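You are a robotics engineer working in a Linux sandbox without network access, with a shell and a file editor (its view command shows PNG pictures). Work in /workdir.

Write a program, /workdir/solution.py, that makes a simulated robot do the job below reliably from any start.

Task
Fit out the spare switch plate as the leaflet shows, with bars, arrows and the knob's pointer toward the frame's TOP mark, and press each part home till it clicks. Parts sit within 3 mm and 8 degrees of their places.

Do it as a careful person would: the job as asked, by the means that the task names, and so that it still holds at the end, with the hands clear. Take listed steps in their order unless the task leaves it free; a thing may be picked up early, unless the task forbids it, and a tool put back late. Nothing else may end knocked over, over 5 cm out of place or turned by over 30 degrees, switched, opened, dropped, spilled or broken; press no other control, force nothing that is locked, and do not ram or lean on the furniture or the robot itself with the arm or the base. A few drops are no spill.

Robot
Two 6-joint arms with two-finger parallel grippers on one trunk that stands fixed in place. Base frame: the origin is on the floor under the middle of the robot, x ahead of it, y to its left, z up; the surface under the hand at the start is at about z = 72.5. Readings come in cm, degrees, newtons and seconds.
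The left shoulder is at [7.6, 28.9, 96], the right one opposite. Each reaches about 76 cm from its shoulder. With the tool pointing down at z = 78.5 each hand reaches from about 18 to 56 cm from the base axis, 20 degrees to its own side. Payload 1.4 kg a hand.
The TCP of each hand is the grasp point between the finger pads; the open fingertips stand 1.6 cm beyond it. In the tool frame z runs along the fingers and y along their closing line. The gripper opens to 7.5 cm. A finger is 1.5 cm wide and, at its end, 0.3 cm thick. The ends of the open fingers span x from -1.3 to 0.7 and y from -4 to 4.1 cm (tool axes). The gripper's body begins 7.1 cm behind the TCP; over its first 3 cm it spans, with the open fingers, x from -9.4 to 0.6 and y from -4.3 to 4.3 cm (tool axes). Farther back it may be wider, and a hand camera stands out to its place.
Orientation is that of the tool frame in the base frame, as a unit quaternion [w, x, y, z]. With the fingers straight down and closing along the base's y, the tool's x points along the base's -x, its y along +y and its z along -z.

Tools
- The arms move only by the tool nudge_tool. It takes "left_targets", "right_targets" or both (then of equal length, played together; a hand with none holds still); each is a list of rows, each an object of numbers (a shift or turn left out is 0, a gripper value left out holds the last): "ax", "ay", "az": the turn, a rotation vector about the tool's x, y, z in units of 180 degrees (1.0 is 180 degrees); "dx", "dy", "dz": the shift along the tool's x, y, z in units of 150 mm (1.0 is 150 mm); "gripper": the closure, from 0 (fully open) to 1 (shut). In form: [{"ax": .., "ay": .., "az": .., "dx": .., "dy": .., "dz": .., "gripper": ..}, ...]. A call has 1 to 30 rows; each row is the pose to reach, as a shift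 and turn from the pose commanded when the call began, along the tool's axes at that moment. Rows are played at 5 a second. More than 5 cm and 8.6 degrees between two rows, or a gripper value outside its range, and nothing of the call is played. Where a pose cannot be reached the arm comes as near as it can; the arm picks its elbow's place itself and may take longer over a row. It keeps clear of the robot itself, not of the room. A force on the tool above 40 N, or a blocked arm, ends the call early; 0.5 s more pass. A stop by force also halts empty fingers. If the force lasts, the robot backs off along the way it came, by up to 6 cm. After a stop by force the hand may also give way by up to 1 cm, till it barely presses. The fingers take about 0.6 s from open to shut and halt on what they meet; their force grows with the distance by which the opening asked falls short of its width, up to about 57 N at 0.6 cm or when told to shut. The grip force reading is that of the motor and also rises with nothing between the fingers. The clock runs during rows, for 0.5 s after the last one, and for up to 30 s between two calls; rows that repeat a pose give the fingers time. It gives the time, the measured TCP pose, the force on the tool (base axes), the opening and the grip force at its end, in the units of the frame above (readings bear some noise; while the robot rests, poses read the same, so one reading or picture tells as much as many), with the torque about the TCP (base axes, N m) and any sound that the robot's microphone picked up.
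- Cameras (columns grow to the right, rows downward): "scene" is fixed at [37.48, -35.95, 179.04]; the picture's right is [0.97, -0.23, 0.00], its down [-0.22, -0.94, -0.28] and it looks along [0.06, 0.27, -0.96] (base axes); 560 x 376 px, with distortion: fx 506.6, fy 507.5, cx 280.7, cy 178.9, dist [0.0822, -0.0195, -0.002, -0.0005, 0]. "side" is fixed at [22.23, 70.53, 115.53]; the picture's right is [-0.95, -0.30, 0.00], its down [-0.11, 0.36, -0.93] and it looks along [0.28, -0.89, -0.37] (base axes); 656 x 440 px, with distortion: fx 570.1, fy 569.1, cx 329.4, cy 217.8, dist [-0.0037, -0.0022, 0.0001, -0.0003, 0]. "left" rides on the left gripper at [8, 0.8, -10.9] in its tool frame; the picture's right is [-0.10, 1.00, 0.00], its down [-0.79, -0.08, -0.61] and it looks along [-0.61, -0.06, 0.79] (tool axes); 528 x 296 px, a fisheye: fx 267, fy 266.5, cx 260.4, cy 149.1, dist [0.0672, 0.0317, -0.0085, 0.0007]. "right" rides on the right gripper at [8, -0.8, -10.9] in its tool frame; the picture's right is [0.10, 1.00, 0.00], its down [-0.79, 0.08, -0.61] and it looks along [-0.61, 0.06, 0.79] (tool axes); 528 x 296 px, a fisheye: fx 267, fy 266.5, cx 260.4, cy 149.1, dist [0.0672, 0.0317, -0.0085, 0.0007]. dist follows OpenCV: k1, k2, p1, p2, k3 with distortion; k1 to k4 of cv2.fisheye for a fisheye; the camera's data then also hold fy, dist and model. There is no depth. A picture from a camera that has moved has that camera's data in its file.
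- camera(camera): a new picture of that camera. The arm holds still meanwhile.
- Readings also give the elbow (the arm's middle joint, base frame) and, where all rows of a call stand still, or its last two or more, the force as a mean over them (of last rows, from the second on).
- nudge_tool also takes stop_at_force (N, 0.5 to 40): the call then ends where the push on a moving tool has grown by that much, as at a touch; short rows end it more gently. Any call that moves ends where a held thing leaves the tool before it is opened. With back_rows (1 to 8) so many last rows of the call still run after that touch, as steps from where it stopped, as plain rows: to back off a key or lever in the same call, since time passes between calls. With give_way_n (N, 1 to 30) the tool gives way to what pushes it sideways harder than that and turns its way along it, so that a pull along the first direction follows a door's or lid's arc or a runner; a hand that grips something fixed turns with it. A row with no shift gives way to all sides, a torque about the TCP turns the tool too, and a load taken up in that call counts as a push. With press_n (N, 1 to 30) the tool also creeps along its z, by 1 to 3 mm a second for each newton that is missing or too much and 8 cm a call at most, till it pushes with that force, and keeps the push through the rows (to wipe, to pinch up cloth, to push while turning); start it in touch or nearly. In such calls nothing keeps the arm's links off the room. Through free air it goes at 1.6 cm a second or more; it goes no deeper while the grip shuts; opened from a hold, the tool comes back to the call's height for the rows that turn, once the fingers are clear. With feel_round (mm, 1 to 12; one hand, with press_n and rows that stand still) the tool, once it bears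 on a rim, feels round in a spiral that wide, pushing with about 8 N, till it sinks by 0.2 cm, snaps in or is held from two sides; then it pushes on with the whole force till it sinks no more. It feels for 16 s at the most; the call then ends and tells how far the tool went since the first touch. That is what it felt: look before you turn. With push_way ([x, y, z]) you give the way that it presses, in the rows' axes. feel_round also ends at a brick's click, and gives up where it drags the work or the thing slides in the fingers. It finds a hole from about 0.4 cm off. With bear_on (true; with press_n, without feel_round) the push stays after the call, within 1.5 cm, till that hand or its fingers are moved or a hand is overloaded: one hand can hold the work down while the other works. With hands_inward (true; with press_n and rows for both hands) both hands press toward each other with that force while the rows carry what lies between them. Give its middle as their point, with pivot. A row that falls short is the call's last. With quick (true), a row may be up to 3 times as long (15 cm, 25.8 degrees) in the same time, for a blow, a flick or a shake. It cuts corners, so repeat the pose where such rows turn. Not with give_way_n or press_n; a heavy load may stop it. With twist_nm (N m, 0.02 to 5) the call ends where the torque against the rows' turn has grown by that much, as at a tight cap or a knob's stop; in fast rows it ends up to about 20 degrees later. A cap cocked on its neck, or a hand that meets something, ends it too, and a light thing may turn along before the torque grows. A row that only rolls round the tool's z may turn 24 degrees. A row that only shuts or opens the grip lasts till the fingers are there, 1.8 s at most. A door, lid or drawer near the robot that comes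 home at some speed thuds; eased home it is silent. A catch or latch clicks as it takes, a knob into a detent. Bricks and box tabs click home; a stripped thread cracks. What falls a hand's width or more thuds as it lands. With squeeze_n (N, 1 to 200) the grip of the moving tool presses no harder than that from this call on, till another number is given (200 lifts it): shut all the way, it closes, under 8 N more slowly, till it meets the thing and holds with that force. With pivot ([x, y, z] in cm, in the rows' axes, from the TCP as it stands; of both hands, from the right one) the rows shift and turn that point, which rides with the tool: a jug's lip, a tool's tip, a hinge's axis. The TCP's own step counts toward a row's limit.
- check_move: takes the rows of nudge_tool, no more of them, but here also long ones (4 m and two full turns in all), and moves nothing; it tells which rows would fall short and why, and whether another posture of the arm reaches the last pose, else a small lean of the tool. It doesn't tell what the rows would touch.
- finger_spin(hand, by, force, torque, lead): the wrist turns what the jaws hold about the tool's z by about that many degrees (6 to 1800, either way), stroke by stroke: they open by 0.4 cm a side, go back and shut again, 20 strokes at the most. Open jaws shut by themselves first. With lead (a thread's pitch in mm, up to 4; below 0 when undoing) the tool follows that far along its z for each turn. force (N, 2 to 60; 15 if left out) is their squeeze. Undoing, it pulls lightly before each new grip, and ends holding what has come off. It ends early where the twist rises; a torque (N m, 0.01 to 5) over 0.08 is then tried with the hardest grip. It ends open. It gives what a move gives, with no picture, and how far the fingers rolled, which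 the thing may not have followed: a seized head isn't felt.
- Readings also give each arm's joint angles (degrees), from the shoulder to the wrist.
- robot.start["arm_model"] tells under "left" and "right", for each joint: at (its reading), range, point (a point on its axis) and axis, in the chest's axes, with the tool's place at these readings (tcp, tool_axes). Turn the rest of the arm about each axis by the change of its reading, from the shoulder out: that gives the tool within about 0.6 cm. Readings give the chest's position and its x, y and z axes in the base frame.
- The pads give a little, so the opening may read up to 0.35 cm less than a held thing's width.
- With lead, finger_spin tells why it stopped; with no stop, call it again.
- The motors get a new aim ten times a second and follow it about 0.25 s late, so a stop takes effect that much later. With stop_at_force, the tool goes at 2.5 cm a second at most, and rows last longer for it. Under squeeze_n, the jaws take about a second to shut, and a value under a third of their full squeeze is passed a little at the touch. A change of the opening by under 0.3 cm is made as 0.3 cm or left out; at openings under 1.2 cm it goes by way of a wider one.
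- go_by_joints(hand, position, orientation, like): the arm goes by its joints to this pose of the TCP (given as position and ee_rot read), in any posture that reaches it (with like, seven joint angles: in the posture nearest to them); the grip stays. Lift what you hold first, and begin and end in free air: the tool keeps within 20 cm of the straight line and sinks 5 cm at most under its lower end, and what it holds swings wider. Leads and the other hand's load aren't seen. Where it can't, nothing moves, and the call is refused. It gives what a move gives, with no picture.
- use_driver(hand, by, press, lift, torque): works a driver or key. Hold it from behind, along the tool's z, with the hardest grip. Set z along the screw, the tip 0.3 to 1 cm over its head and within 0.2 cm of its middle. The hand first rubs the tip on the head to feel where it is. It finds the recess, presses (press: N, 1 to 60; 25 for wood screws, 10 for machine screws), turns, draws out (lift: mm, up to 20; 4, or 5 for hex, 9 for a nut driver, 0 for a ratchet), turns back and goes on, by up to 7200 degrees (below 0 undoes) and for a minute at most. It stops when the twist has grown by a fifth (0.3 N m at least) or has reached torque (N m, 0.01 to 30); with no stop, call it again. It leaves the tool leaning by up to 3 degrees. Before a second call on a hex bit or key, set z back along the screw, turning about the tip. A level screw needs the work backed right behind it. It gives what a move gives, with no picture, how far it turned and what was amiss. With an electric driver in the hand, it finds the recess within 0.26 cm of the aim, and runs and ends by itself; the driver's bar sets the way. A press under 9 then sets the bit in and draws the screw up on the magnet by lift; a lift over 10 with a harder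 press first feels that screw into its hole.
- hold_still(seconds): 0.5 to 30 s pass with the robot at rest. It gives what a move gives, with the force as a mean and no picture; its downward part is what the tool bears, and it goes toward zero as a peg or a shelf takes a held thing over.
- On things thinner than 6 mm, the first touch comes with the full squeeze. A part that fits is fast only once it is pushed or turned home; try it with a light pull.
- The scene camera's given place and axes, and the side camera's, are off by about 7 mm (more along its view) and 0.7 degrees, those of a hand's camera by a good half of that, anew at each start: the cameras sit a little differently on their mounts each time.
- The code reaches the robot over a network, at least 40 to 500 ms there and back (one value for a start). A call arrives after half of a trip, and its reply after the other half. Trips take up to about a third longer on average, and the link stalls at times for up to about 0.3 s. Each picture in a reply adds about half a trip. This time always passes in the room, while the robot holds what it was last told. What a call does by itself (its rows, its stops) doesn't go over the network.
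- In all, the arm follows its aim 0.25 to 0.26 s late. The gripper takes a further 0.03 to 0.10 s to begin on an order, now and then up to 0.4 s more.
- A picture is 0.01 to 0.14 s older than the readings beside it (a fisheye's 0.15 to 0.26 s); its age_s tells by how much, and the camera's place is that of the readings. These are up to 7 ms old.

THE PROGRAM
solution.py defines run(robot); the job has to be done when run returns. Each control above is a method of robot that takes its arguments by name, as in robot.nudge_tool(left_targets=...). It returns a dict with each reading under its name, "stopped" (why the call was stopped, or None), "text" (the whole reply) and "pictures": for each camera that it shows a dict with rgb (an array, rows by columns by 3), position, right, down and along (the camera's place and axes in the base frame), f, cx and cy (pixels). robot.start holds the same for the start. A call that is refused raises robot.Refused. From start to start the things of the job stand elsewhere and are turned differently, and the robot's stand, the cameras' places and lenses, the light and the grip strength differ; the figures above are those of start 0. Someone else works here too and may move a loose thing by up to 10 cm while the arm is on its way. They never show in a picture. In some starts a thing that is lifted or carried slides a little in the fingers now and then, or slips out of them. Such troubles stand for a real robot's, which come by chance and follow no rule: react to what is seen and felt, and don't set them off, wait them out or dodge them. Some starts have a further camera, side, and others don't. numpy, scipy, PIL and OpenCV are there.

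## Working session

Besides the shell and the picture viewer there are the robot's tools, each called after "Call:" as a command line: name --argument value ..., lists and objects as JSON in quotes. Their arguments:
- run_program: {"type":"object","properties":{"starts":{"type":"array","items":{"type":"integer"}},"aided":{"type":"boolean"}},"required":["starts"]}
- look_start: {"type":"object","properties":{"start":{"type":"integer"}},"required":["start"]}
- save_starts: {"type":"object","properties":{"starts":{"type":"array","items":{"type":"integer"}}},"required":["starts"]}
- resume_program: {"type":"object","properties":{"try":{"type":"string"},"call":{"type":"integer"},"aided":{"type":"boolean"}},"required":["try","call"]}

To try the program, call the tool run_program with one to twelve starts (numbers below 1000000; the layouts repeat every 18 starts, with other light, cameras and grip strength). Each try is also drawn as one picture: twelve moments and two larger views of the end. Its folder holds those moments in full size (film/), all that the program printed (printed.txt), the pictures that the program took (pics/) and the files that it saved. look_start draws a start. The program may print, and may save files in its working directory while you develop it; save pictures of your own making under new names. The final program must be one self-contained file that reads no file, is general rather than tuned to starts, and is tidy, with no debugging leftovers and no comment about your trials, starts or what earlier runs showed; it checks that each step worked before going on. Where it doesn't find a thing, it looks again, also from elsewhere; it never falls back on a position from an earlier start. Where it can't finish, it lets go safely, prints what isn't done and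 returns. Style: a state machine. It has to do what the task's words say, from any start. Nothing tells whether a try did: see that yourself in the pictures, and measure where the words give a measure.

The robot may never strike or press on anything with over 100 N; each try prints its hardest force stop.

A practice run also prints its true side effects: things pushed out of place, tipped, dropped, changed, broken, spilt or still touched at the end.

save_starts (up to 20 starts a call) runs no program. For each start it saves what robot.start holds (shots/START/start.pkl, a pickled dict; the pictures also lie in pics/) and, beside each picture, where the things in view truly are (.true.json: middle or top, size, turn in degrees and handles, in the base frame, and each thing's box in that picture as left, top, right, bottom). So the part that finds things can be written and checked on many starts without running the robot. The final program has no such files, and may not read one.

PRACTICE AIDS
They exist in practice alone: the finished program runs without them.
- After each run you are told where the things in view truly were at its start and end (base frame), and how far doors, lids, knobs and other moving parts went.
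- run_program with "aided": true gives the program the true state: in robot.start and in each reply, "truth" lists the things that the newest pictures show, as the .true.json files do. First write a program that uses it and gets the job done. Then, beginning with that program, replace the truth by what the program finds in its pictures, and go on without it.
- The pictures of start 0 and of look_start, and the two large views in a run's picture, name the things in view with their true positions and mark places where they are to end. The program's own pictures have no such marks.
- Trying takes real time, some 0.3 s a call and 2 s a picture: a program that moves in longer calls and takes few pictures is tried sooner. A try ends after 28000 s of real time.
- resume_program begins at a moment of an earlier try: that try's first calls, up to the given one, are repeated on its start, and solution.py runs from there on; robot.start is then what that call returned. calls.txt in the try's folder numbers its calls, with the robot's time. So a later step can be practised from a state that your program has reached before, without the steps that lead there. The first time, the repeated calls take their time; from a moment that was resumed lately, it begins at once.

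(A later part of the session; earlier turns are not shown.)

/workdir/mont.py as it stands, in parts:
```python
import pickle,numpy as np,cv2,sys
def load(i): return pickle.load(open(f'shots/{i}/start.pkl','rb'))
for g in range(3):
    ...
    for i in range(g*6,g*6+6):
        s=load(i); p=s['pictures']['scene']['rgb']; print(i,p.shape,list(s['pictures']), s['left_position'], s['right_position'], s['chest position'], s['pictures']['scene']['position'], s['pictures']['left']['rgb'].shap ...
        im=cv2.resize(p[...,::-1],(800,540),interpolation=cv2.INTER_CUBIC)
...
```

```bash
cd /workdir; cat > mont2.py <<'E'
import pickle,numpy as np,cv2,sys
def load(i): return pickle.load(open(f'shots/{i}/start.pkl','rb'))
ims=[]
for i in range(18):
    s=load(i); p=s['pictures']['side']['rgb']; print(i,p.shape,s['pictures']['side']['position'],s['pictures']['side']['f'],s['pictures']['scene']['f'],s['pictures']['left']['f'])
    im=cv2.resize(p[...,::-1],(400,268),interpolation=cv2.INTER_AREA)
    cv2.putText(im,str(i),(10,30),0,1,(0,255,255),2)
    ims.append(im)
ims+= [ims[0]*0]*2
cv2.imwrite(f'v/side.png',np.vstack([np.hstack(ims[k*4:k*4+4]) for k in range(5)]))
E
python3 mont2.py
```

```text
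0 (440, 656, 3) [ 22.23  70.53 115.53] 570.1 506.6 267.0
1 (440, 656, 3) [ 39.3  -99.22 105.42] 536.6 400.0 267.0
2 (440, 656, 3) [ 13.17  89.49 123.55] 578.8 516.9 267.0
3 (440, 656, 3) [ 31.36  74.69 128.31] 556.5 338.3 267.0
4 (440, 656, 3) [ 24.99  64.98 122.4 ] 555.2 391.0 267.0
5 (440, 656, 3) [ 10.29  76.   113.42] 587.3 516.9 267.0
6 (440, 656, 3) [-13.53 -78.62 110.59] 587.3 388.8 267.0
7 (440, 656, 3) [ 29.71 -94.52 103.95] 587.3 516.9 267.0
8 (440, 656, 3) [ -1.83 113.24 138.25] 587.3 516.9 267.0
9 (440, 656, 3) [ 56.3   75.64 125.73] 520.1 428.9 267.0
10 (440, 656, 3) [ 8.0000e-02 -7.8520e+01  1.2353e+02] 587.3 516.9 267.0
11 (440, 656, 3) [ 24.14  79.25 121.19] 587.3 490.9 267.0
12 (440, 656, 3) [ 12.34  79.46 109.49] 561.3 372.8 267.0
13 (440, 656, 3) [  9.55  89.34 107.24] 587.3 447.4 267.0
14 (440, 656, 3) [ 60.33 -82.43 125.43] 521.2 319.3 267.0
15 (440, 656, 3) [ 60.66  67.02 120.88] 513.1 516.9 267.0
16 (440, 656, 3) [  7.88  69.56 109.38] 587.3 412.7 267.0
17 (440, 656, 3) [ 33.62  86.67 114.98] 538.7 418.0 267.0
```

View /workdir/v/side.png

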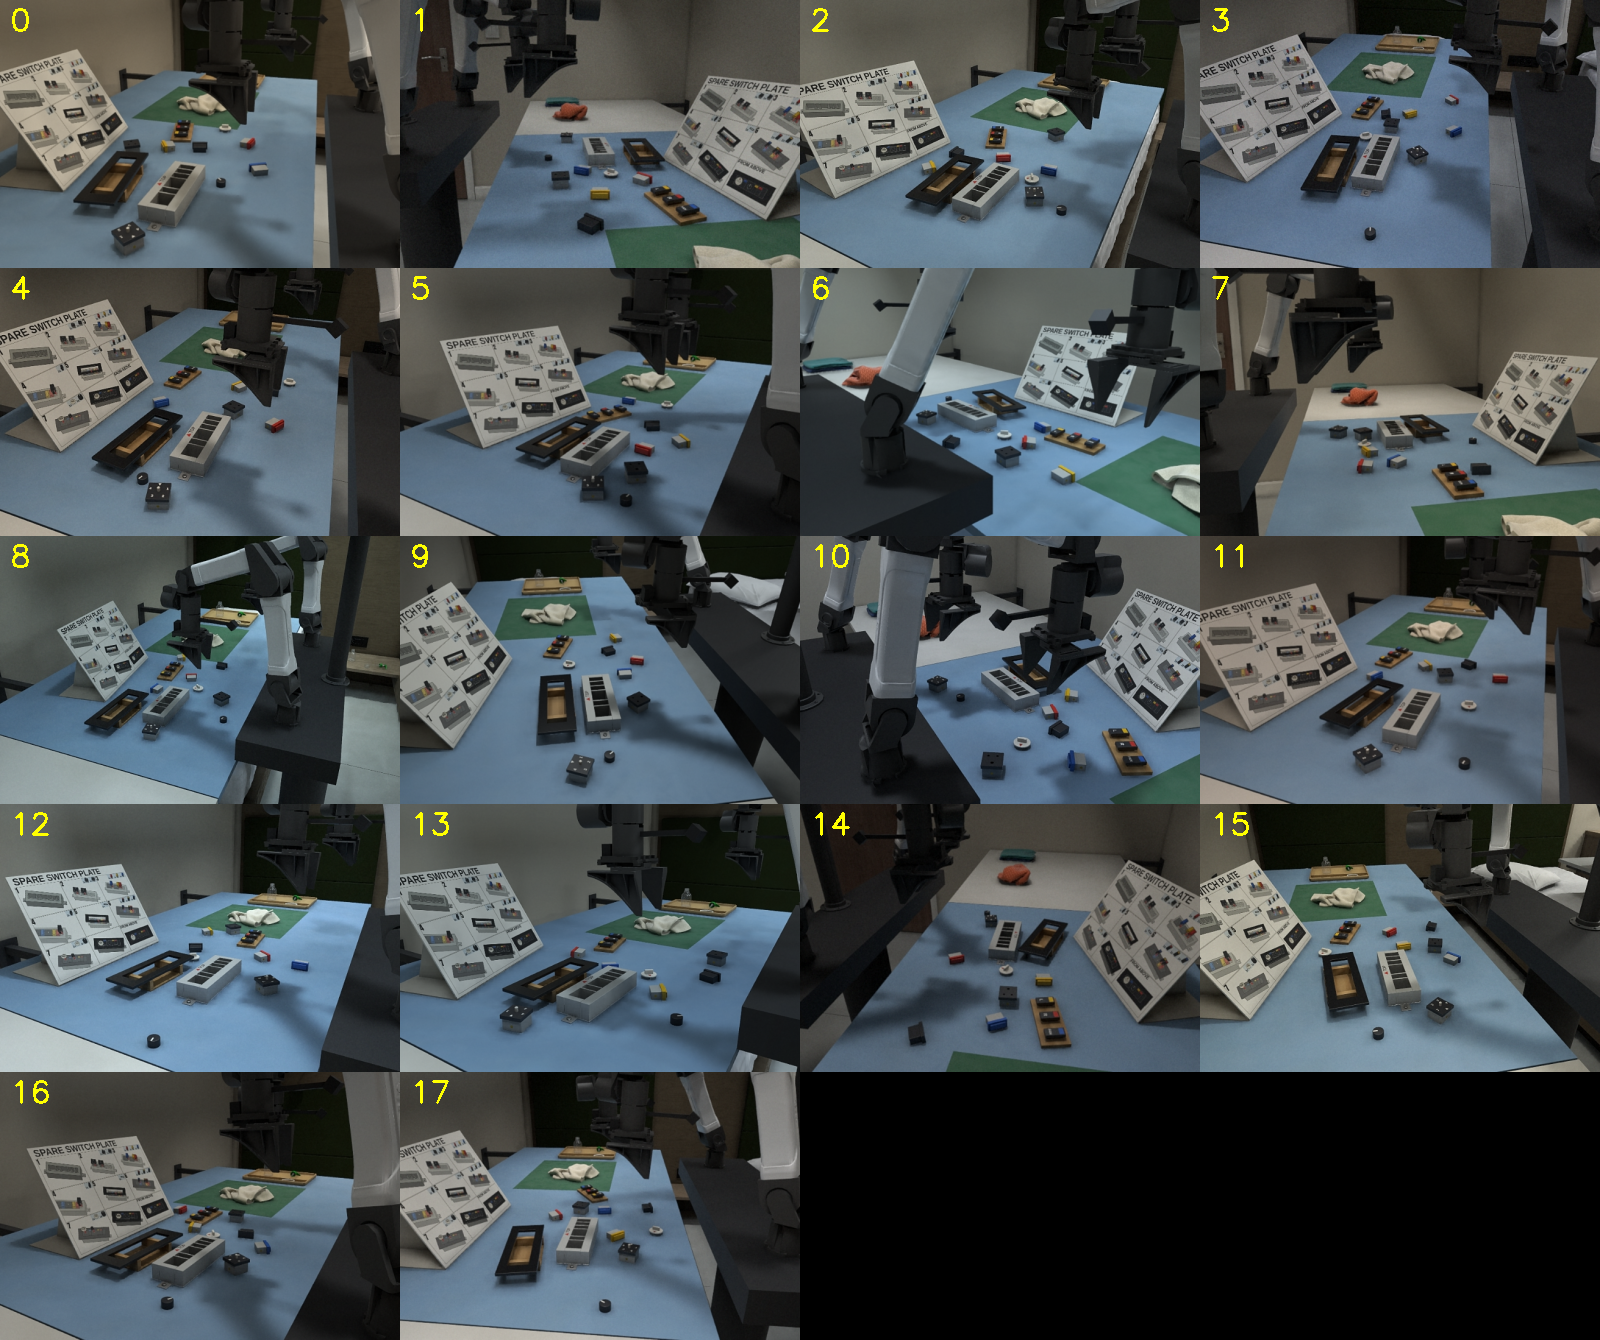

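```bash
cd /workdir; cat > base0.py <<'E'
import numpy as np, cv2, pickle, time
from scipy.spatial.transform import Rotation as Rot, Slerp
def qmat(q): return Rot.from_quat([q[1],q[2],q[3],q[0]]).as_matrix()
def matq(R):
    q=Rot.from_matrix(R).as_quat(); return [float(q[3]),float(q[0]),float(q[1]),float(q[2])]
def rz(d): return Rot.from_euler('z',d,degrees=True).as_matrix()
def ry(d): return Rot.from_euler('y',d,degrees=True).as_matrix()
def rx(d): return Rot.from_euler('x',d,degrees=True).as_matrix()
DOWN=np.diag([-1.,1,-1])
def down(yaw=0,pitch=0): return rz(yaw)@ry(-pitch)@DOWN
class Arm:
    def __init__(s,robot,name):
        s.r=robot; s.n=name; s.last=robot.start
        s.p=np.array(robot.start[name+'_position']); s.R=qmat(robot.start[name+'_ee_rot'])
    def rows(s,poses,grip=None):
        out=[]
        for p,R in poses:
            d=s.R.T@(p-s.p)/15; a=Rot.from_matrix(s.R.T@R).as_rotvec()/np.pi
            row=dict(dx=d[0],dy=d[1],dz=d[2],ax=a[0],ay=a[1],az=a[2]); row={k:float(v) for k,v in row.items()}
            if grip is not None: row['gripper']=grip
            out.append(row)
        return out
    def go(s,p,R=None,grip=None,step=3.,astep=7.,hold=1,**kw):
        p=np.array(p,float); R=s.R if R is None else R
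        ang=np.degrees(Rot.from_matrix(s.R.T@R).magnitude())
        n=max(1,int(np.ceil(max(np.linalg.norm(p-s.p)/step,ang/astep))))
        sl=Slerp([0,1],Rot.from_matrix([s.R,R]))
        poses=[(s.p+(p-s.p)*k/n,sl(k/n).as_matrix()) for k in range(1,n+1)]+[(p,R)]*hold
        while poses:
            part,poses=poses[:30],poses[30:]
            s.last=s.r.nudge_tool(**{s.n+'_targets':s.rows(part,grip)},**kw)
            s.p,s.R=part[-1]
            if s.last['stopped']: print('STOP',s.last['stopped']); break
        return s.last
    def meas(s): return np.array(s.last[s.n+'_position']),qmat(s.last[s.n+'_ee_rot'])
    def err(s):
        p,R=s.meas(); return np.round(p-s.p,2),np.round(np.degrees(Rot.from_matrix(R@s.R.T).as_rotvec()),1)
E
cat base0.py > solution.py; cat >> solution.py <<'E'
def run(robot):
    L=Arm(robot,'left'); Rr=Arm(robot,'right'); log=[]
    def snap(a,tag):
        r=robot.camera(camera=a.n); log.append((tag,r)); print(tag,a.err()); return r
    r=L.go([35,30,100],down(0)); print(r['text']); print(r.keys(), r['pictures'].keys())
    r=Rr.go([45,-15,100],down(0,50)); r=snap(Rr,'leaf0'); print(r['text'], r.keys())
    Rr.go([62,-12,98],down(0,60)); snap(Rr,'leaf1')
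    Rr.go([68,-5,92],down(0,55)); snap(Rr,'leaf2')
    Rr.go([70,-18,92],down(0,55)); snap(Rr,'leaf3')
    Rr.go([45,-25,100],down(0,0))
    r=robot.camera(camera='scene'); log.append(('scene',r))
    pickle.dump(log,open('log.pkl','wb'))
E
```

```text
(no output)
```

Call:
run_program --starts '[0]' --aided true

```text
start 0: the program ran to its end; ended at 14 s after 11 calls; force stops 0; side effects: none; picture: runs/002_start0/film.png
truly, at the start (base frame, cm): socket module middle [68.8, -11.0, 74.1], turned -146.0 degrees; fan regulator middle [50.2, 25.3, 74.5], turned 58.0 degrees; blank module middle [50.5, -18.2, 73.5], turned 106.0 degrees; blue switch module middle [31.9, -9.7, 73.5], turned 118.0 degrees; blue barred rocker middle [61.3, -34.3, 74.6], turned -75.0 degrees; yellow switch module middle [59.7, -16.2, 73.5], turned -145.0 degrees; yellow barred rocker middle [58.6, -24.2, 74.6], turned -75.0 degrees; red switch module middle [37.7, -25.4, 73.5], turned -12.0 degrees; red barred rocker middle [59.9, -29.3, 74.6], turned -75.0 degrees; regulator knob middle [39.6, -0.6, 73.2], turned -130.0 degrees; socket guard middle [47.3, -36.2, 73.6], turned -168.0 degrees; plate cover middle [63.3, 7.1, 75.7], turned -81.0 degrees; cover rest middle [63.3, 7.1, 73.9], turned -81.0 degrees; cream towel middle [61.4, -58.7, 74.3], its own corners [[50.8, -63.3, 73.0], [60.0, -66.4, 73.0], [73.3, -70.0, 72.9], [52.8, -59.1, 78.2]], 32% lying open
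truly, at the end (base frame, cm): socket module middle [68.8, -11.0, 74.1], turned -146.0 degrees; fan regulator middle [50.2, 25.3, 74.5], turned 58.0 degrees; blank module middle [50.5, -18.2, 73.5], turned 106.0 degrees; blue switch module middle [31.9, -9.7, 73.5], turned 118.0 degrees; blue barred rocker middle [61.3, -34.3, 74.6], turned -75.0 degrees; yellow switch module middle [59.7, -16.2, 73.5], turned -145.0 degrees; yellow barred rocker middle [58.6, -24.2, 74.6], turned -75.0 degrees; red switch module middle [37.7, -25.4, 73.5], turned -12.0 degrees; red barred rocker middle [59.9, -29.3, 74.6], turned -75.0 degrees; regulator knob middle [39.6, -0.6, 73.2], turned -130.0 degrees; socket guard middle [47.3, -36.2, 73.6], turned -168.0 degrees; plate cover middle [63.3, 7.1, 75.7], turned -81.0 degrees; rocker board middle [59.9, -29.3, 73.5], turned -75.0 degrees; cover rest middle [63.3, 7.1, 73.9], turned -81.0 degrees; cream towel middle [61.4, -58.7, 74.3], its own corners [[50.8, -63.3, 73.0], [60.0, -66.4, 73.0], [73.3, -70.0, 72.9], [52.8, -59.1, 78.2]], 32% lying open; switch plate leaflet middle [86.1, -6.1, 85.8], turned -82.0 degrees
t: 2.4
left_position: [34.89, 30.04, 99.92]
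left_ee_rot: [0.002, 0.0, 1.0, 0.002]
left_contact_force: [-1.7, 0.6, -1.4]
left_ft_torque: [0.03, -0.01, 0.03]
left_gripper_width: 7.49
left_grip_force: 0.1
left_joint angles: [0.0, 13.2, 0.0, 85.3, 81.2, 90.2, 0.0]
left_elbow: [14.0, 30.0, 121.71]
right_position: [28.98, -56.32, 95.48]
right_ee_rot: [-0.001, 0.002, 1.0, -0.006]
right_contact_force: [0.7, 1.0, 0.6]
right_ft_torque: [0.04, 0.01, -0.02]
right_gripper_width: 7.49
right_grip_force: 0.0
right_joint angles: [-43.6, 23.6, 0.0, 81.7, 74.3, 90.6, -43.4]
right_elbow: [15.11, -38.72, 120.19]
left joints allow a turn about the tool's z of: [120.0, -120.0]
chest position: [-0.0, 0.01, 96.0]
chest axes: [[1.0, 0.0, 0.0], [0.0, 1.0, 0.0], [0.0, 0.0, 1.0]]
dict_keys(['stopped', 'text', 't', 'left_position', 'left_ee_rot', 'left_contact_force', 'left_ft_torque', 'left_gripper_width', 'left_grip_force', 'left_joint angles', 'left_elbow', 'right_position', 'right_ee_rot', 'right_contact_force', 'right_ft_torque', 'right_gripper_width', 'right_grip_force', 'right_joint angles', 'right_elbow', "left joints allow a turn about the tool's z of", 'chest position', 'chest axes', 'truth', 'pictures']) dict_keys([])
leaf0 (array([-0.28, -0.08, -0.21]), array([-0.1,  0.2,  0.2]))
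taken dict_keys(['stopped', 'text', 'taken', 'truth', 'pictures'])
leaf1 (array([-0.13,  0.12,  0.12]), array([0. , 0.3, 0. ]))
leaf2 (array([ 0.16, -0.03,  0.83]), array([ 0.2, -0.8,  0.2]))
leaf3 (array([-0.03,  0.1 , -0.58]), array([-0.3,  0.5, -0.2]))
```

```bash
cd /workdir; ls -R runs/002_start0 | head -40; cat runs/002_start0/calls.txt | cut -c1-200; python3 -c "
import pickle,cv2,numpy as np
L=pickle.load(open('runs/002_start0/log.pkl','rb'))
ims=[cv2.resize(cv2.rotate(r['pictures']['right']['rgb'][...,::-1].copy(),cv2.ROTATE_180),None,fx=1.7,fy=1.7,interpolation=cv2.INTER_CUBIC) for t,r in L[:4]]
cv2.imwrite('v/a.png',np.vstack([np.hstack(ims[:2]),np.hstack(ims[2:])]))
print(L[1][1]['truth'])
"
```

```text
runs/002_start0:
calls.txt
film
film.png
log.pkl
pics
printed.txt
solution.py

runs/002_start0/film:
00_0s.png
01_0s.png
02_6s.png
03_6s.png
04_6s.png
05_12s.png
06_12s.png
07_14s.png
08_14s.png
09_14s.png
10_14s.png
11_14s.png

runs/002_start0/pics:
000_left.json
000_left.png
000_right.json
000_right.png
000_scene.json
000_scene.png
000_side.json
000_side.png
004_right.json
004_right.png
006_right.json
006_right.png
008_right.json
008_right.png
011_right.json
011_right.png
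1 2.4 s nudge_tool
2 6.1 s nudge_tool
3 6.2 s camera
4 8.2 s nudge_tool
5 8.2 s camera
6 9.8 s nudge_tool
7 9.8 s camera
8 11.6 s nudge_tool
9 11.7 s camera
10 14.1 s nudge_tool
11 14.1 s camera
[{'name': 'socket module', 'centre': [68.8, -11.0, 74.1], 'size': [4.4, 4.5, 3.2], 'yaw': -146.0, 'tilt': 0, 'foot_top_z': [72.5, 75.7]}, {'name': 'fan regulator', 'centre': [50.2, 25.3, 74.5], 'size': [4.4, 4.5, 4.1], 'yaw': 58.0, 'tilt': 0, 'foot_top_z': [72.5, 76.6]}, {'name': 'blank module', 'centre': [50.5, -18.2, 73.5], 'size': [2.2, 4.5, 3.2], 'yaw': 106.0, 'tilt': 86, 'foot_top_z': [72.3, 74.7]}, {'name': 'blue switch module', 'centre': [31.9, -9.7, 73.5], 'size': [2.2, 4.5, 3.6], 'yaw': 118.0, 'tilt': 86, 'foot_top_z': [72.3, 74.8]}, {'name': 'blue barred rocker', 'centre': [61.3, -34.3, 74.6], 'size': [2.1, 4.4, 0.8], 'yaw': -75.0, 'tilt': 0, 'foot_top_z': [74.2, 75.0]}, {'name': 'yellow switch module', 'centre': [59.7, -16.2, 73.5], 'size': [2.2, 4.5, 3.6], 'yaw': -145.0, 'tilt': 86, 'foot_top_z': [72.3, 74.8]}, {'name': 'yellow barred rocker', 'centre': [58.6, -24.2, 74.6], 'size': [2.1, 4.4, 0.8], 'yaw': -75.0, 'tilt': 0, 'foot_top_z': [74.2, 75.0]}, {'name': 'red switch module', 'centre': [37.7, -25.4, 73.5], 'size': [2.2, 4.5, 3.6], 'yaw': -12.0, 'tilt': 86, 'foot_top_z': [72.3, 74.8]}, {'name': 'red barred rocker', 'centre': [59.9, -29.3, 74.6], 'size': [2.1, 4.4, 0.8], 'yaw': -75.0, 'tilt': 0, 'foot_top_z': [74.2, 75.0]}, {'name': 'regulator knob', 'centre': [39.6, -0.6, 73.2], 'size': [2.4, 2.4, 1.5], 'yaw': -130.0, 'tilt': 0, 'foot_top_z': [72.5, 74.0]}, {'name': 'socket guard', 'centre': [47.3, -36.2, 73.6], 'size': [4.0, 4.0, 2.1], 'yaw': -168.0, 'tilt': 0, 'foot_top_z': [72.5, 74.6]}, {'name': 'plate cover', 'centre': [63.3, 7.1, 75.7], 'size': [24.5, 8.9, 0.8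], 'yaw': -81.0, 'tilt': 0, 'foot_top_z': [75.3, 76.0]}, {'name': 'switch plate leaflet', 'centre': [86.1, -6.1, 85.8], 'size': [42.0, 19.3, 26.5], 'yaw': -82.0, 'tilt': 0, 'foot_top_z': [72.5, 99.0]}, {'name': 'rocker board', 'centre': [59.9, -29.3, 73.5], 'size': [15.0, 6.4, 2.1], 'yaw': -75.0, 'tilt': 0, 'foot_top_z': [72.5, 74.6]}, {'name': 'cover rest', 'centre': [63.3, 7.1, 73.9], 'size': [13.2, 9.2, 2.8], 'yaw': -81.0, 'tilt': 0, 'foot_top_z': [72.5, 75.3]}]
```

View /workdir/v/a.png

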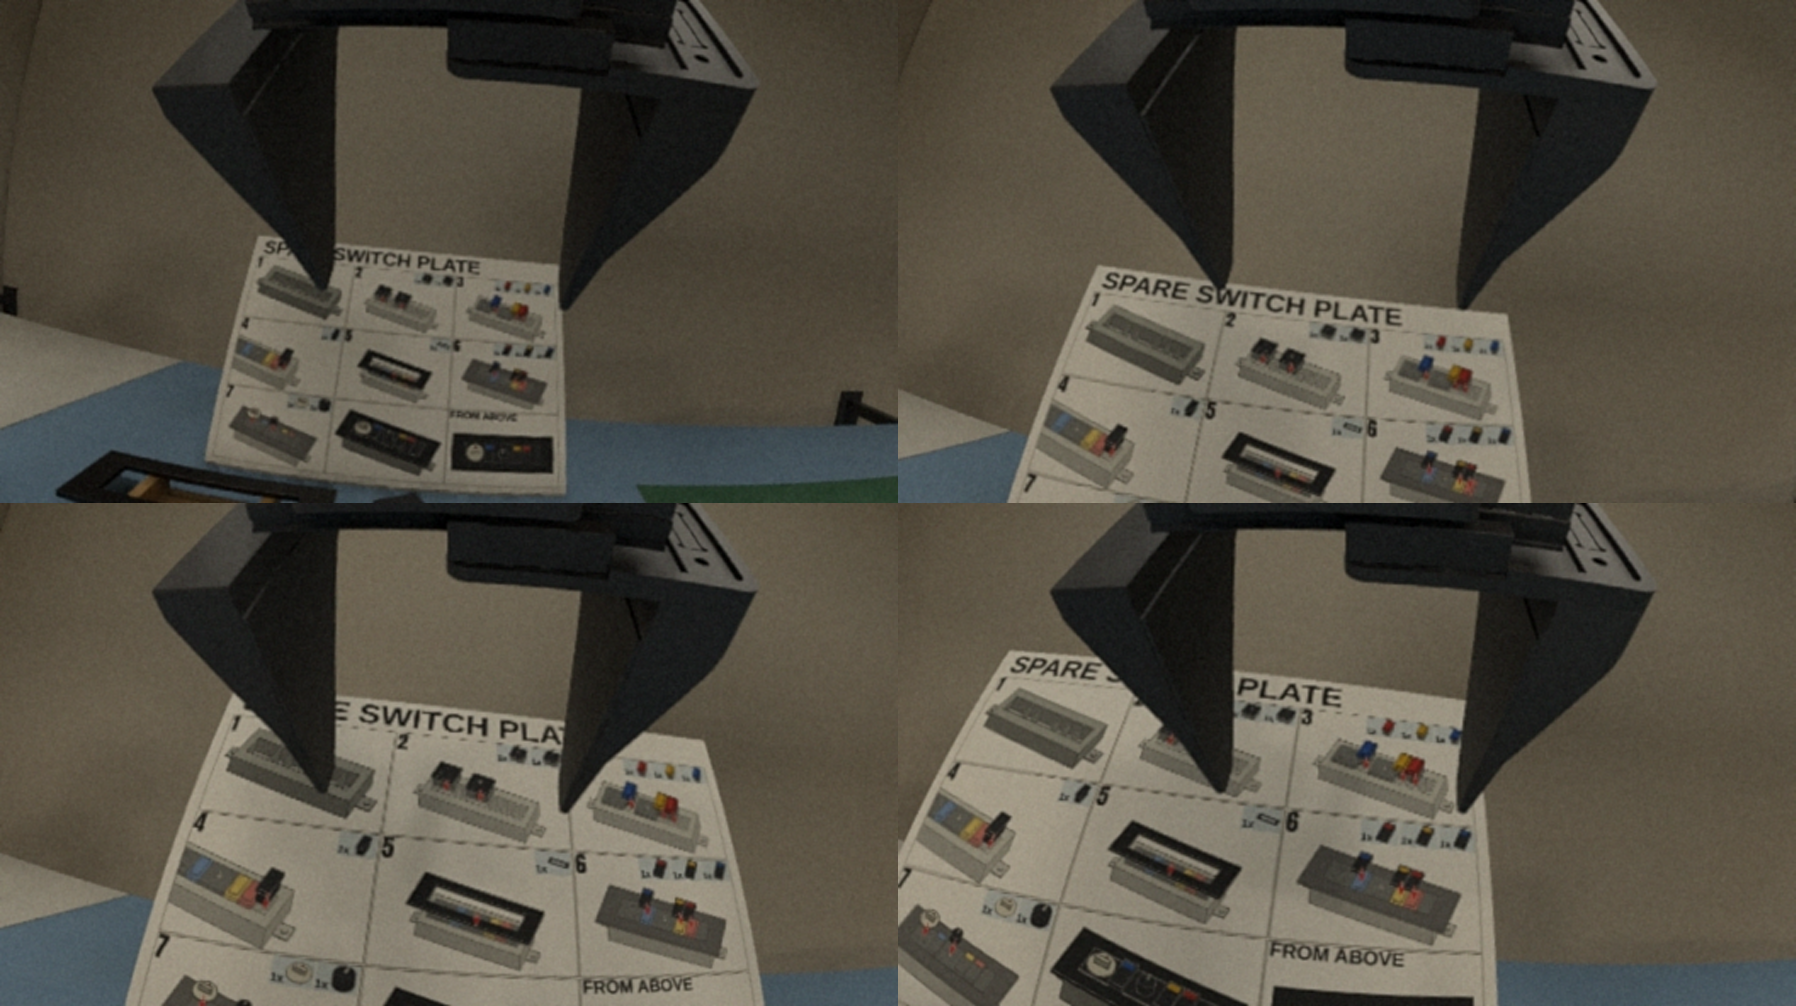

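```bash
cd /workdir; cat > kin_test.py <<'E'
import pickle,numpy as np
from base0 import *
np.set_printoptions(precision=3,suppress=True,linewidth=160)
def zero_model(m):
    pts=np.array(m['point']);ax=np.array(m['axis']);tcp=np.array(m['tcp']);T=np.array(m['tool_axes']).T
    ref=np.array([0,0,0,90,0,90,0.])
    pts=pts.copy()
    for j in [6,5,4,3,1,0]:
        R=Rot.from_rotvec(ax[j]/np.linalg.norm(ax[j])*np.radians(ref[j]-m['at'][j])).as_matrix()
        for k in range(j+1,7):
            pts[k]=pts[j]+R@(pts[k]-pts[j]); ax[k]=R@ax[k]
        tcp=pts[j]+R@(tcp-pts[j]); T=R@T
    return pts,ax,tcp,T
for i in [0,5]:
    s=pickle.load(open(f'shots/{i}/start.pkl','rb'))
    for h in ['left','right']:
        p,a,t,T=zero_model(s['arm_model'][h]); print(i,h); print(np.hstack([p,a])); print(t); print(T)
E
python3 kin_test.py; pip list 2>/dev/null | head -50; which gcc g++ cc
```

```text
0 left
[[ 6.    30.    -4.09   0.     0.    -1.   ]
 [ 7.997 29.998 -0.    -0.     1.     0.   ]
 [ 7.997 29.998 -0.     0.     0.     0.   ]
 [ 7.996 29.997 26.403 -0.     1.    -0.   ]
 [32.496 30.004 32.404 -0.     1.    -0.   ]
 [39.9   30.002 36.357 -0.    -0.     1.   ]
 [43.426 30.006 32.402 -1.    -0.    -0.   ]]
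[56.524 29.998 28.005]
[[ 0. -0.  1.]
 [ 0.  1.  0.]
 [-1.  0.  0.]]
0 right
[[  6.    -30.     -4.09    0.      0.      1.   ]
 [  8.002 -29.999   0.      0.      1.      0.   ]
 [  8.002 -29.999   0.      0.      0.      0.   ]
 [  8.001 -30.003  26.397   0.      1.     -0.   ]
 [ 32.5   -30.004  32.405   0.      1.     -0.   ]
 [ 39.901 -30.002  36.35   -0.      0.     -1.   ]
 [ 43.43  -29.999  32.403   1.     -0.     -0.   ]]
[ 56.536 -30.007  27.999]
[[-0.  0.  1.]
 [ 0.  1. -0.]
 [-1.  0. -0.]]
5 left
[[ 6.    30.    -4.09   0.     0.    -1.   ]
 [ 8.    29.998  0.     0.     1.     0.   ]
 [ 8.    29.998  0.     0.     0.     0.   ]
 [ 8.006 29.999 26.396  0.     1.     0.   ]
 [32.499 29.996 32.396  0.     1.     0.   ]
 [39.894 29.998 36.351  0.    -0.     1.   ]
 [43.429 29.999 32.396 -1.     0.     0.   ]]
[56.532 29.991 27.994]
[[-0.  0.  1.]
 [-0.  1. -0.]
 [-1. -0. -0.]]
5 right
[[  6.    -30.     -4.09    0.      0.      1.   ]
 [  8.002 -30.002   0.      0.      1.      0.   ]
 [  8.002 -30.002   0.      0.      0.      0.   ]
 [  8.001 -29.997  26.395   0.      1.      0.   ]
 [ 32.505 -30.001  32.401   0.      1.      0.   ]
 [ 39.905 -30.001  36.351   0.     -0.     -1.   ]
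 [ 43.435 -30.001  32.395   1.      0.      0.   ]]
[ 56.532 -30.002  27.997]
[[ 0. -0.  1.]
 [-0.  1.  0.]
 [-1. -0.  0.]]which: no gcc in (/usr/local/sbin:/usr/local/bin:/usr/sbin:/usr/bin:/sbin:/bin)
which: no g++ in (/usr/local/sbin:/usr/local/bin:/usr/sbin:/usr/bin:/sbin:/bin)
which: no cc in (/usr/local/sbin:/usr/local/bin:/usr/sbin:/usr/bin:/sbin:/bin)
```

```bash
cd /workdir; cat >> base0.py <<'E'

SIDE={'left':1,'right':-1}
LIM=np.array([[-148,173],[-88,118],[2,175],[-88,88],[2,178],[-118,118.]])
def fk(hand,q):
    s=SIDE[hand]; q=np.asarray(q,float)
    R=rz(-s*q[0]); p=np.array([6,30.*s,96])+R@[2,0,0]
    R=R@ry(q[1]); p=p+R@[0,0,26.4]
    R=R@ry(q[2]-90); p=p+R@[24.5,0,6]
    R=R@ry(q[3]); p=p+R@[7.4,0,0]
    R=R@rz(s*(q[4]-90))@rx(-s*q[5]); p=p+R@[16.63,0,-4.4]
    return p,R@np.array([[0,0,1.],[0,1,0],[-1,0,0]])
def ik(hand,p,R):
    s=SIDE[hand]
    W=np.asarray(p,float)-R@[4.4,0,16.63]-[6,30*s,96]
    a1=np.degrees(np.arctan2(W[1],W[0])); M=rz(-a1)@R; z=M[:,2]
    pitch=np.degrees(np.arctan2(-z[2],z[0])); a5=np.degrees(np.arcsin(np.clip(z[1],-1,1)))
    N=rz(-a5)@ry(-pitch)@M; a6=np.degrees(np.arctan2(N[2,1],N[1,1]))
    u=np.hypot(W[0],W[1])-2-7.4*np.cos(np.radians(pitch)); v=W[2]+7.4*np.sin(np.radians(pitch))
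    d=np.hypot(u,v); l1,l2=26.4,np.hypot(24.5,6)
    if d>l1+l2-1e-6 or d<2: return None
    el=np.degrees(np.arctan2(v,u)); A=np.degrees(np.arccos((l1*l1+d*d-l2*l2)/(2*l1*d))); B=np.degrees(np.arccos((l1*l1+l2*l2-d*d)/(2*l1*l2)))
    a2=90-el-A; a3=180-B+np.degrees(np.arctan2(6,24.5))
    return np.array([-s*a1,a2,a3,pitch-a2-(a3-90),90+s*a5,-s*a6])
def margin(q):
    return -99 if q is None else min((q-LIM[:,0]).min(),(LIM[:,1]-q).min(),q[2]-14)
E
python3 -c "
from base0 import *
np.set_printoptions(precision=2,suppress=True)
L=[pickle.load(open(f'shots/{i}/start.pkl','rb')) for i in range(4)]
for s in L:
  for h in SIDE:
    q=np.delete(s['arm_model'][h]['at'],2); p,R=fk(h,q)
    print(q,ik(h,np.array(s[h+'_position']),qmat(s[h+'_ee_rot'])),p-s[h+'_position'],np.degrees(Rot.from_matrix(R.T@qmat(s[h+'_ee_rot'])).magnitude()))
q=np.array([20,30,70,20,50,60.])
for h in SIDE: print(ik(h,*fk(h,q)))
for z in [74,78,85,92]:
  for pitch in [-40,-20,0,10,20,30,45]:
    r=[x for x in range(15,100) if margin(ik('left',[6+x,30,z],down(0,pitch)))>4]
    print(z,pitch,(r[0],r[-1]) if r else None,end=' | ')
  print()
"
```

```text
[34.74 22.18 83.49 74.12 90.21 34.64] [34.77 22.2  83.44 74.14 90.29 34.65] [-0.01  0.   -0.01] 0.08160820778649194
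[-43.6   23.6   81.7   74.25  90.57 -43.44] [-43.64  23.7   81.59  74.32  90.58 -43.41] [0.   0.03 0.01] 0.08996983418731791
[46.38 21.23 84.26 74.61 90.22 46.18] [46.41 21.23 84.26 74.6  90.24 46.18] [0.01 0.01 0.  ] 0.03839810907510796
[-1.74 12.35 89.41 78.1  89.76 -2.03] [-1.74 12.36 89.4  78.13 89.77 -2.09] [ 0.01  0.01 -0.  ] 0.0632551992335664
[29.55 13.49 95.19 71.48 89.73 29.53] [29.54 13.51 95.18 71.5  89.63 29.54] [ 0.01  0.02 -0.  ] 0.10413255394128572
[40.32  9.58 85.13 85.19 89.74 40.39] [40.27  9.53 85.21 85.13 89.66 40.38] [0.   0.01 0.01] 0.09515924855509408
[44.49 18.78 76.46 85.44 90.4  44.58] [44.5  18.83 76.4  85.5  90.41 44.62] [ 0.    0.01 -0.  ] 0.05439648632783189
[-39.13   3.79  96.39  79.39  90.55 -39.1 ] [-39.16   3.77  96.41  79.39  90.53 -39.04] [ 0.01 -0.01  0.  ] 0.08425261275627625
[20. 30. 70. 20. 50. 60.]
[20. 30. 70. 20. 50. 60.]
74 -40 (15, 29) | 74 -20 (15, 40) | 74 0 (15, 49) | 74 10 (15, 53) | 74 20 (17, 57) | 74 30 (21, 61) | 74 45 (26, 67) | 
78 -40 (15, 28) | 78 -20 (15, 39) | 78 0 (15, 48) | 78 10 (15, 53) | 78 20 (15, 57) | 78 30 (20, 61) | 78 45 (26, 67) | 
85 -40 (15, 23) | 85 -20 (15, 35) | 85 0 (15, 47) | 85 10 (15, 51) | 85 20 (15, 55) | 85 30 (15, 60) | 85 45 (21, 66) | 
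92 -40 None | 92 -20 (15, 28) | 92 0 (15, 43) | 92 10 (15, 48) | 92 20 (15, 53) | 92 30 (15, 58) | 92 45 (15, 64) | 
```

```bash
cd /workdir; cat base0.py > solution.py; cat >> solution.py <<'E'
def run(robot):
    A={h:Arm(robot,h) for h in SIDE}; log=[]
    T={t['name']:t for t in robot.start['truth']}
    def snap(a,tag):
        st=robot.hold_still(seconds=0.5)
        r=robot.camera(camera=a.n); log.append(dict(tag=tag,hand=a.n,pic=r['pictures'][a.n],st={k:v for k,v in st.items() if k not in('text','pictures')},cmd=(a.p,a.R)))
    def view(h,tag,c,yaw,pitch,dist=4,grip=None):
        a=A[h]; R=down(yaw,pitch)
        look=R@np.array([-.61,0,.79])
        p=np.array(c,float)-look*dist
        if margin(ik(h,p,R))<2: print('no',tag,yaw,pitch); return
        a.go(a.p+[0,0,max(0,84-a.p[2])],hold=0); a.go([p[0],p[1],max(84,p[2])],R,hold=0); a.go(p,R,grip=grip); snap(a,tag)
    A['right'].go([30,-45,95],down(0))
    L=A['left']
    for g in [0,.2,.4,.6,.8,1,0]:
        L.go([30,25,86],down(0),grip=g,hold=4); snap(L,'fingers%.1f'%g)
    for c,yaw,pitch,d in [([49.5,7,76],0,0,12),([49.5,7,76],0,-15,6),([49.5,12,76],0,-15,4),([49.5,2,76],0,-15,4),([49.5,7,76],-80,0,8),([49.5,7,76],-80,-20,5),([49.5,7,76],60,0,8),([49.5,7,76],0,25,6),([49.5,2,76],-80,10,4),([49.5,12,76],70,0,4)]:
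        view('left','frame',c,yaw,pitch,d)
    for c,yaw,pitch,d in [([63.3,7,76],0,15,12),([63.3,7,76],0,30,6),([63.3,15,76],0,25,5),([63.3,0,76],0,30,5),([63.3,14,76],-60,25,7)]:
        view('left','cover',c,yaw,pitch,d)
    for n in ['fan regulator','regulator knob']:
        c=np.array(T[n]['centre']); c[2]=T[n]['foot_top_z'][1]
        for yaw,pitch in [(0,-25),(0,0),(-70,-20),(-70,20),(70,0),(0,35)]:
            view('left',n,c,yaw,pitch,3.5)
    L.go(L.p+[0,0,10]); L.go([30,35,95],down(0))
    for n in ['blue switch module','red switch module','blank module','socket guard','socket module','red barred rocker','yellow switch module']:
        c=np.array(T[n]['centre']); c[2]=T[n]['foot_top_z'][1]
        for yaw,pitch in [(0,-25),(0,5),(-70,25),(-90,-20),(100,25),(50,30),(0,35)]:
            view('right',n,c,yaw,pitch,3.5)
    R=A['right']; R.go(R.p+[0,0,10])
    for p,pitch in [([66,-17,88],35),([66,-5,88],35),([73,-19,94],40),([72,-6,96],40),([64,-18,82],30)]:
        R.go(p,down(8,pitch)); snap(R,'leaflet')
    pickle.dump(log,open('log.pkl','wb'))
E
cat > show.py <<'E'
import pickle,cv2,numpy as np,sys
def enh(rgb):
    x=rgb[...,::-1].astype(np.float32)/255
    return (np.clip(x*1.5,0,1)**0.75*255).astype(np.uint8)
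def grid(ims,n):
    ims=list(ims)
    while len(ims)%n: ims.append(ims[0]*0)
    return np.vstack([np.hstack(ims[i:i+n]) for i in range(0,len(ims),n)])
def crop(e,box,s):
    im=enh(e['pic']['rgb'])[box[1]:box[3],box[0]:box[2]]
    return cv2.resize(cv2.rotate(im,cv2.ROTATE_180),None,fx=s,fy=s,interpolation=cv2.INTER_CUBIC)
E
```

```text
(no output)
```

Call:
run_program --starts '[0]' --aided true

```text
start 0: the program ran to its end; ended at 284 s after 285 calls; force stops 0; side effects: none; picture: runs/003_start0/film.png
truly, at the start (base frame, cm): socket module middle [68.8, -11.0, 74.1], turned -146.0 degrees; fan regulator middle [50.2, 25.3, 74.5], turned 58.0 degrees; blank module middle [50.5, -18.2, 73.5], turned 106.0 degrees; blue switch module middle [31.9, -9.7, 73.5], turned 118.0 degrees; blue barred rocker middle [61.3, -34.3, 74.6], turned -75.0 degrees; yellow switch module middle [59.7, -16.2, 73.5], turned -145.0 degrees; yellow barred rocker middle [58.6, -24.2, 74.6], turned -75.0 degrees; red switch module middle [37.7, -25.4, 73.5], turned -12.0 degrees; red barred rocker middle [59.9, -29.3, 74.6], turned -75.0 degrees; regulator knob middle [39.6, -0.6, 73.2], turned -130.0 degrees; socket guard middle [47.3, -36.2, 73.6], turned -168.0 degrees; plate cover middle [63.3, 7.1, 75.7], turned -81.0 degrees; cover rest middle [63.3, 7.1, 73.9], turned -81.0 degrees; cream towel middle [61.4, -58.7, 74.3], its own corners [[50.8, -63.3, 73.0], [60.0, -66.4, 73.0], [73.3, -70.0, 72.9], [52.8, -59.1, 78.2]], 32% lying open
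truly, at the end (base frame, cm): socket module middle [68.8, -11.0, 74.1], turned -146.0 degrees; fan regulator middle [50.2, 25.3, 74.5], turned 58.0 degrees; blank module middle [50.5, -18.2, 73.5], turned 106.0 degrees; blue switch module middle [31.9, -9.7, 73.5], turned 118.0 degrees; blue barred rocker middle [61.3, -34.3, 74.6], turned -75.0 degrees; yellow switch module middle [59.7, -16.2, 73.5], turned -145.0 degrees; yellow barred rocker middle [58.6, -24.2, 74.6], turned -75.0 degrees; red switch module middle [37.7, -25.4, 73.5], turned -12.0 degrees; red barred rocker middle [59.9, -29.3, 74.6], turned -75.0 degrees; regulator knob middle [39.6, -0.6, 73.2], turned -130.0 degrees; socket guard middle [47.3, -36.2, 73.6], turned -168.0 degrees; plate cover middle [63.3, 7.1, 75.7], turned -81.0 degrees; rocker board middle [59.9, -29.3, 73.5], turned -75.0 degrees
no frame 0 -15
no frame 0 -15
no frame 0 -15
no frame -80 -20
no cover 0 30
no fan regulator 0 -25
no regulator knob 0 -25
no regulator knob -70 -20
no blue switch module -70 25
no blank module 0 -25
no socket guard 0 -25
no socket guard 100 25
no socket module 0 -25
no socket module 0 5
no socket module -70 25
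no socket module -90 -20
no socket module 100 25
no socket module 50 30
no red barred rocker 0 -25
no red barred rocker 0 5
no red barred rocker -90 -20
no red barred rocker 100 25
no yellow switch module 0 -25
no yellow switch module 0 5
no yellow switch module -70 25
no yellow switch module -90 -20
no yellow switch module 100 25
```

```bash
cd /workdir; python3 -c "
from show import *
L=pickle.load(open('runs/003_start0/log.pkl','rb'))
print([(i,e['tag']) for i,e in enumerate(L)])
F=[e for e in L if e['tag'] in('frame','cover')]
cv2.imwrite('v/a.png',grid([crop(F[i],(0,0,528,296),1.7) for i in [0,1,3,4,6,7]],2))
"
```

```text
[(0, 'fingers0.0'), (1, 'fingers0.2'), (2, 'fingers0.4'), (3, 'fingers0.6'), (4, 'fingers0.8'), (5, 'fingers1.0'), (6, 'fingers0.0'), (7, 'frame'), (8, 'frame'), (9, 'frame'), (10, 'frame'), (11, 'frame'), (12, 'frame'), (13, 'cover'), (14, 'cover'), (15, 'cover'), (16, 'cover'), (17, 'fan regulator'), (18, 'fan regulator'), (19, 'fan regulator'), (20, 'fan regulator'), (21, 'fan regulator'), (22, 'regulator knob'), (23, 'regulator knob'), (24, 'regulator knob'), (25, 'regulator knob'), (26, 'blue switch module'), (27, 'blue switch module'), (28, 'blue switch module'), (29, 'blue switch module'), (30, 'blue switch module'), (31, 'blue switch module'), (32, 'red switch module'), (33, 'red switch module'), (34, 'red switch module'), (35, 'red switch module'), (36, 'red switch module'), (37, 'red switch module'), (38, 'red switch module'), (39, 'blank module'), (40, 'blank module'), (41, 'blank module'), (42, 'blank module'), (43, 'blank module'), (44, 'blank module'), (45, 'socket guard'), (46, 'socket guard'), (47, 'socket guard'), (48, 'socket guard'), (49, 'socket guard'), (50, 'socket module'), (51, 'red barred rocker'), (52, 'red barred rocker'),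 (53, 'red barred rocker'), (54, 'yellow switch module'), (55, 'yellow switch module'), (56, 'leaflet'), (57, 'leaflet'), (58, 'leaflet'), (59, 'leaflet'), (60, 'leaflet')]
```

View /workdir/v/a.png

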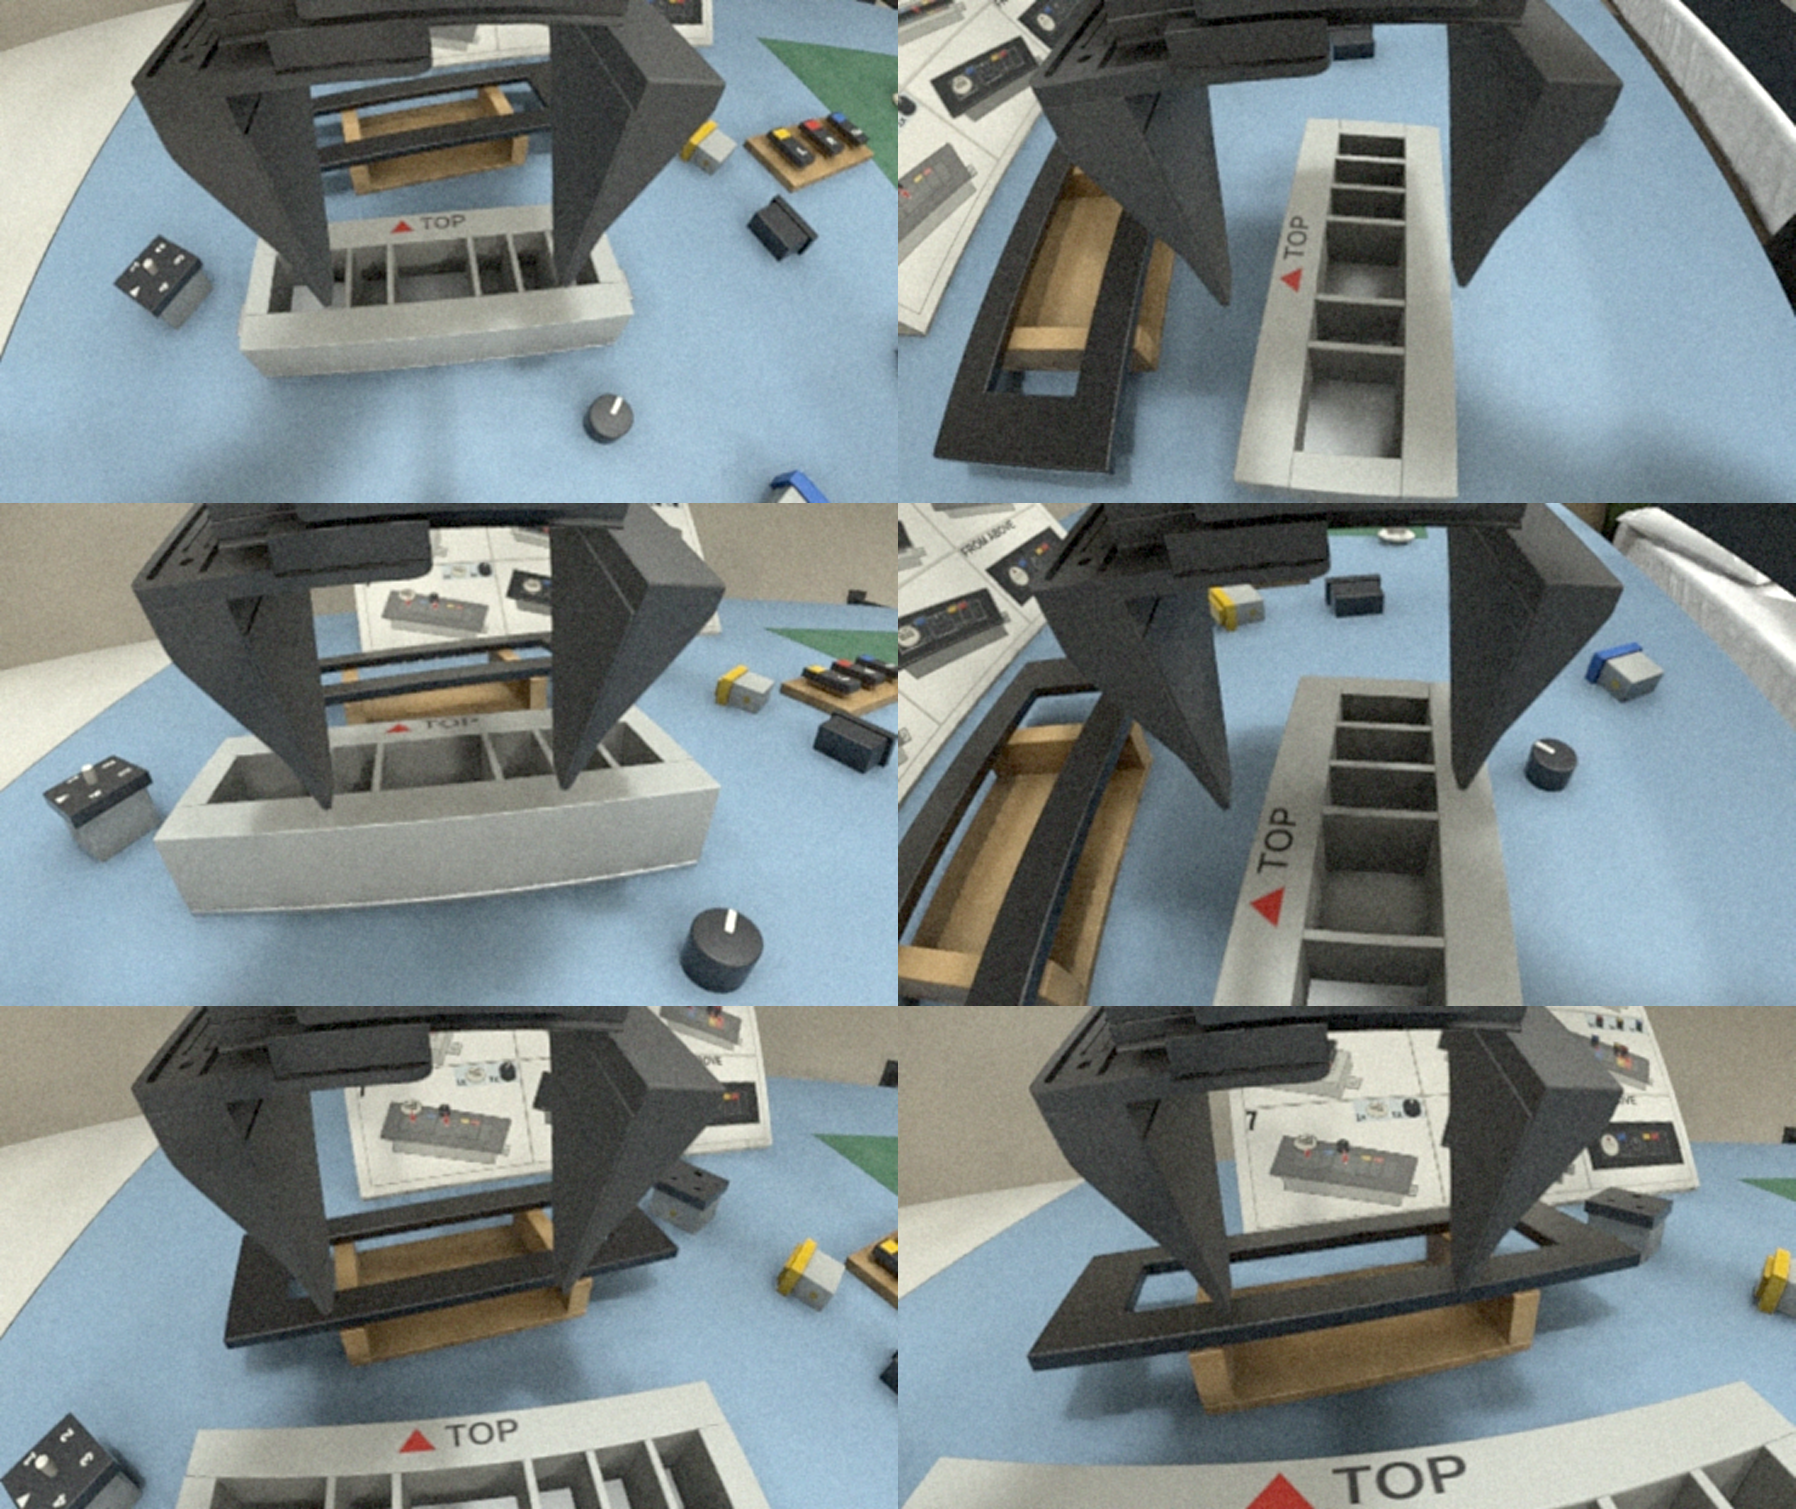

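```bash
cd /workdir; python3 -c "
from show import *
L=pickle.load(open('runs/003_start0/log.pkl','rb'))
ims=[]
for i in [17,18,19,20,21,22,25,26,27,28,29,30,31,32,33,34,35,36,37,38,39,40,41,42,43,44,45,46,47,49]:
    im=crop(L[i],(200,105,325,210),2.4); cv2.putText(im,str(i),(5,20),0,.7,(0,0,255),2); ims.append(im)
cv2.imwrite('v/a.png',grid(ims,6))
ims=[crop(L[i],(130,60,400,230),3.2) for i in [50,51,53,55]]
cv2.imwrite('v/b.png',grid(ims,2))
"
```

```text
(no output)
```

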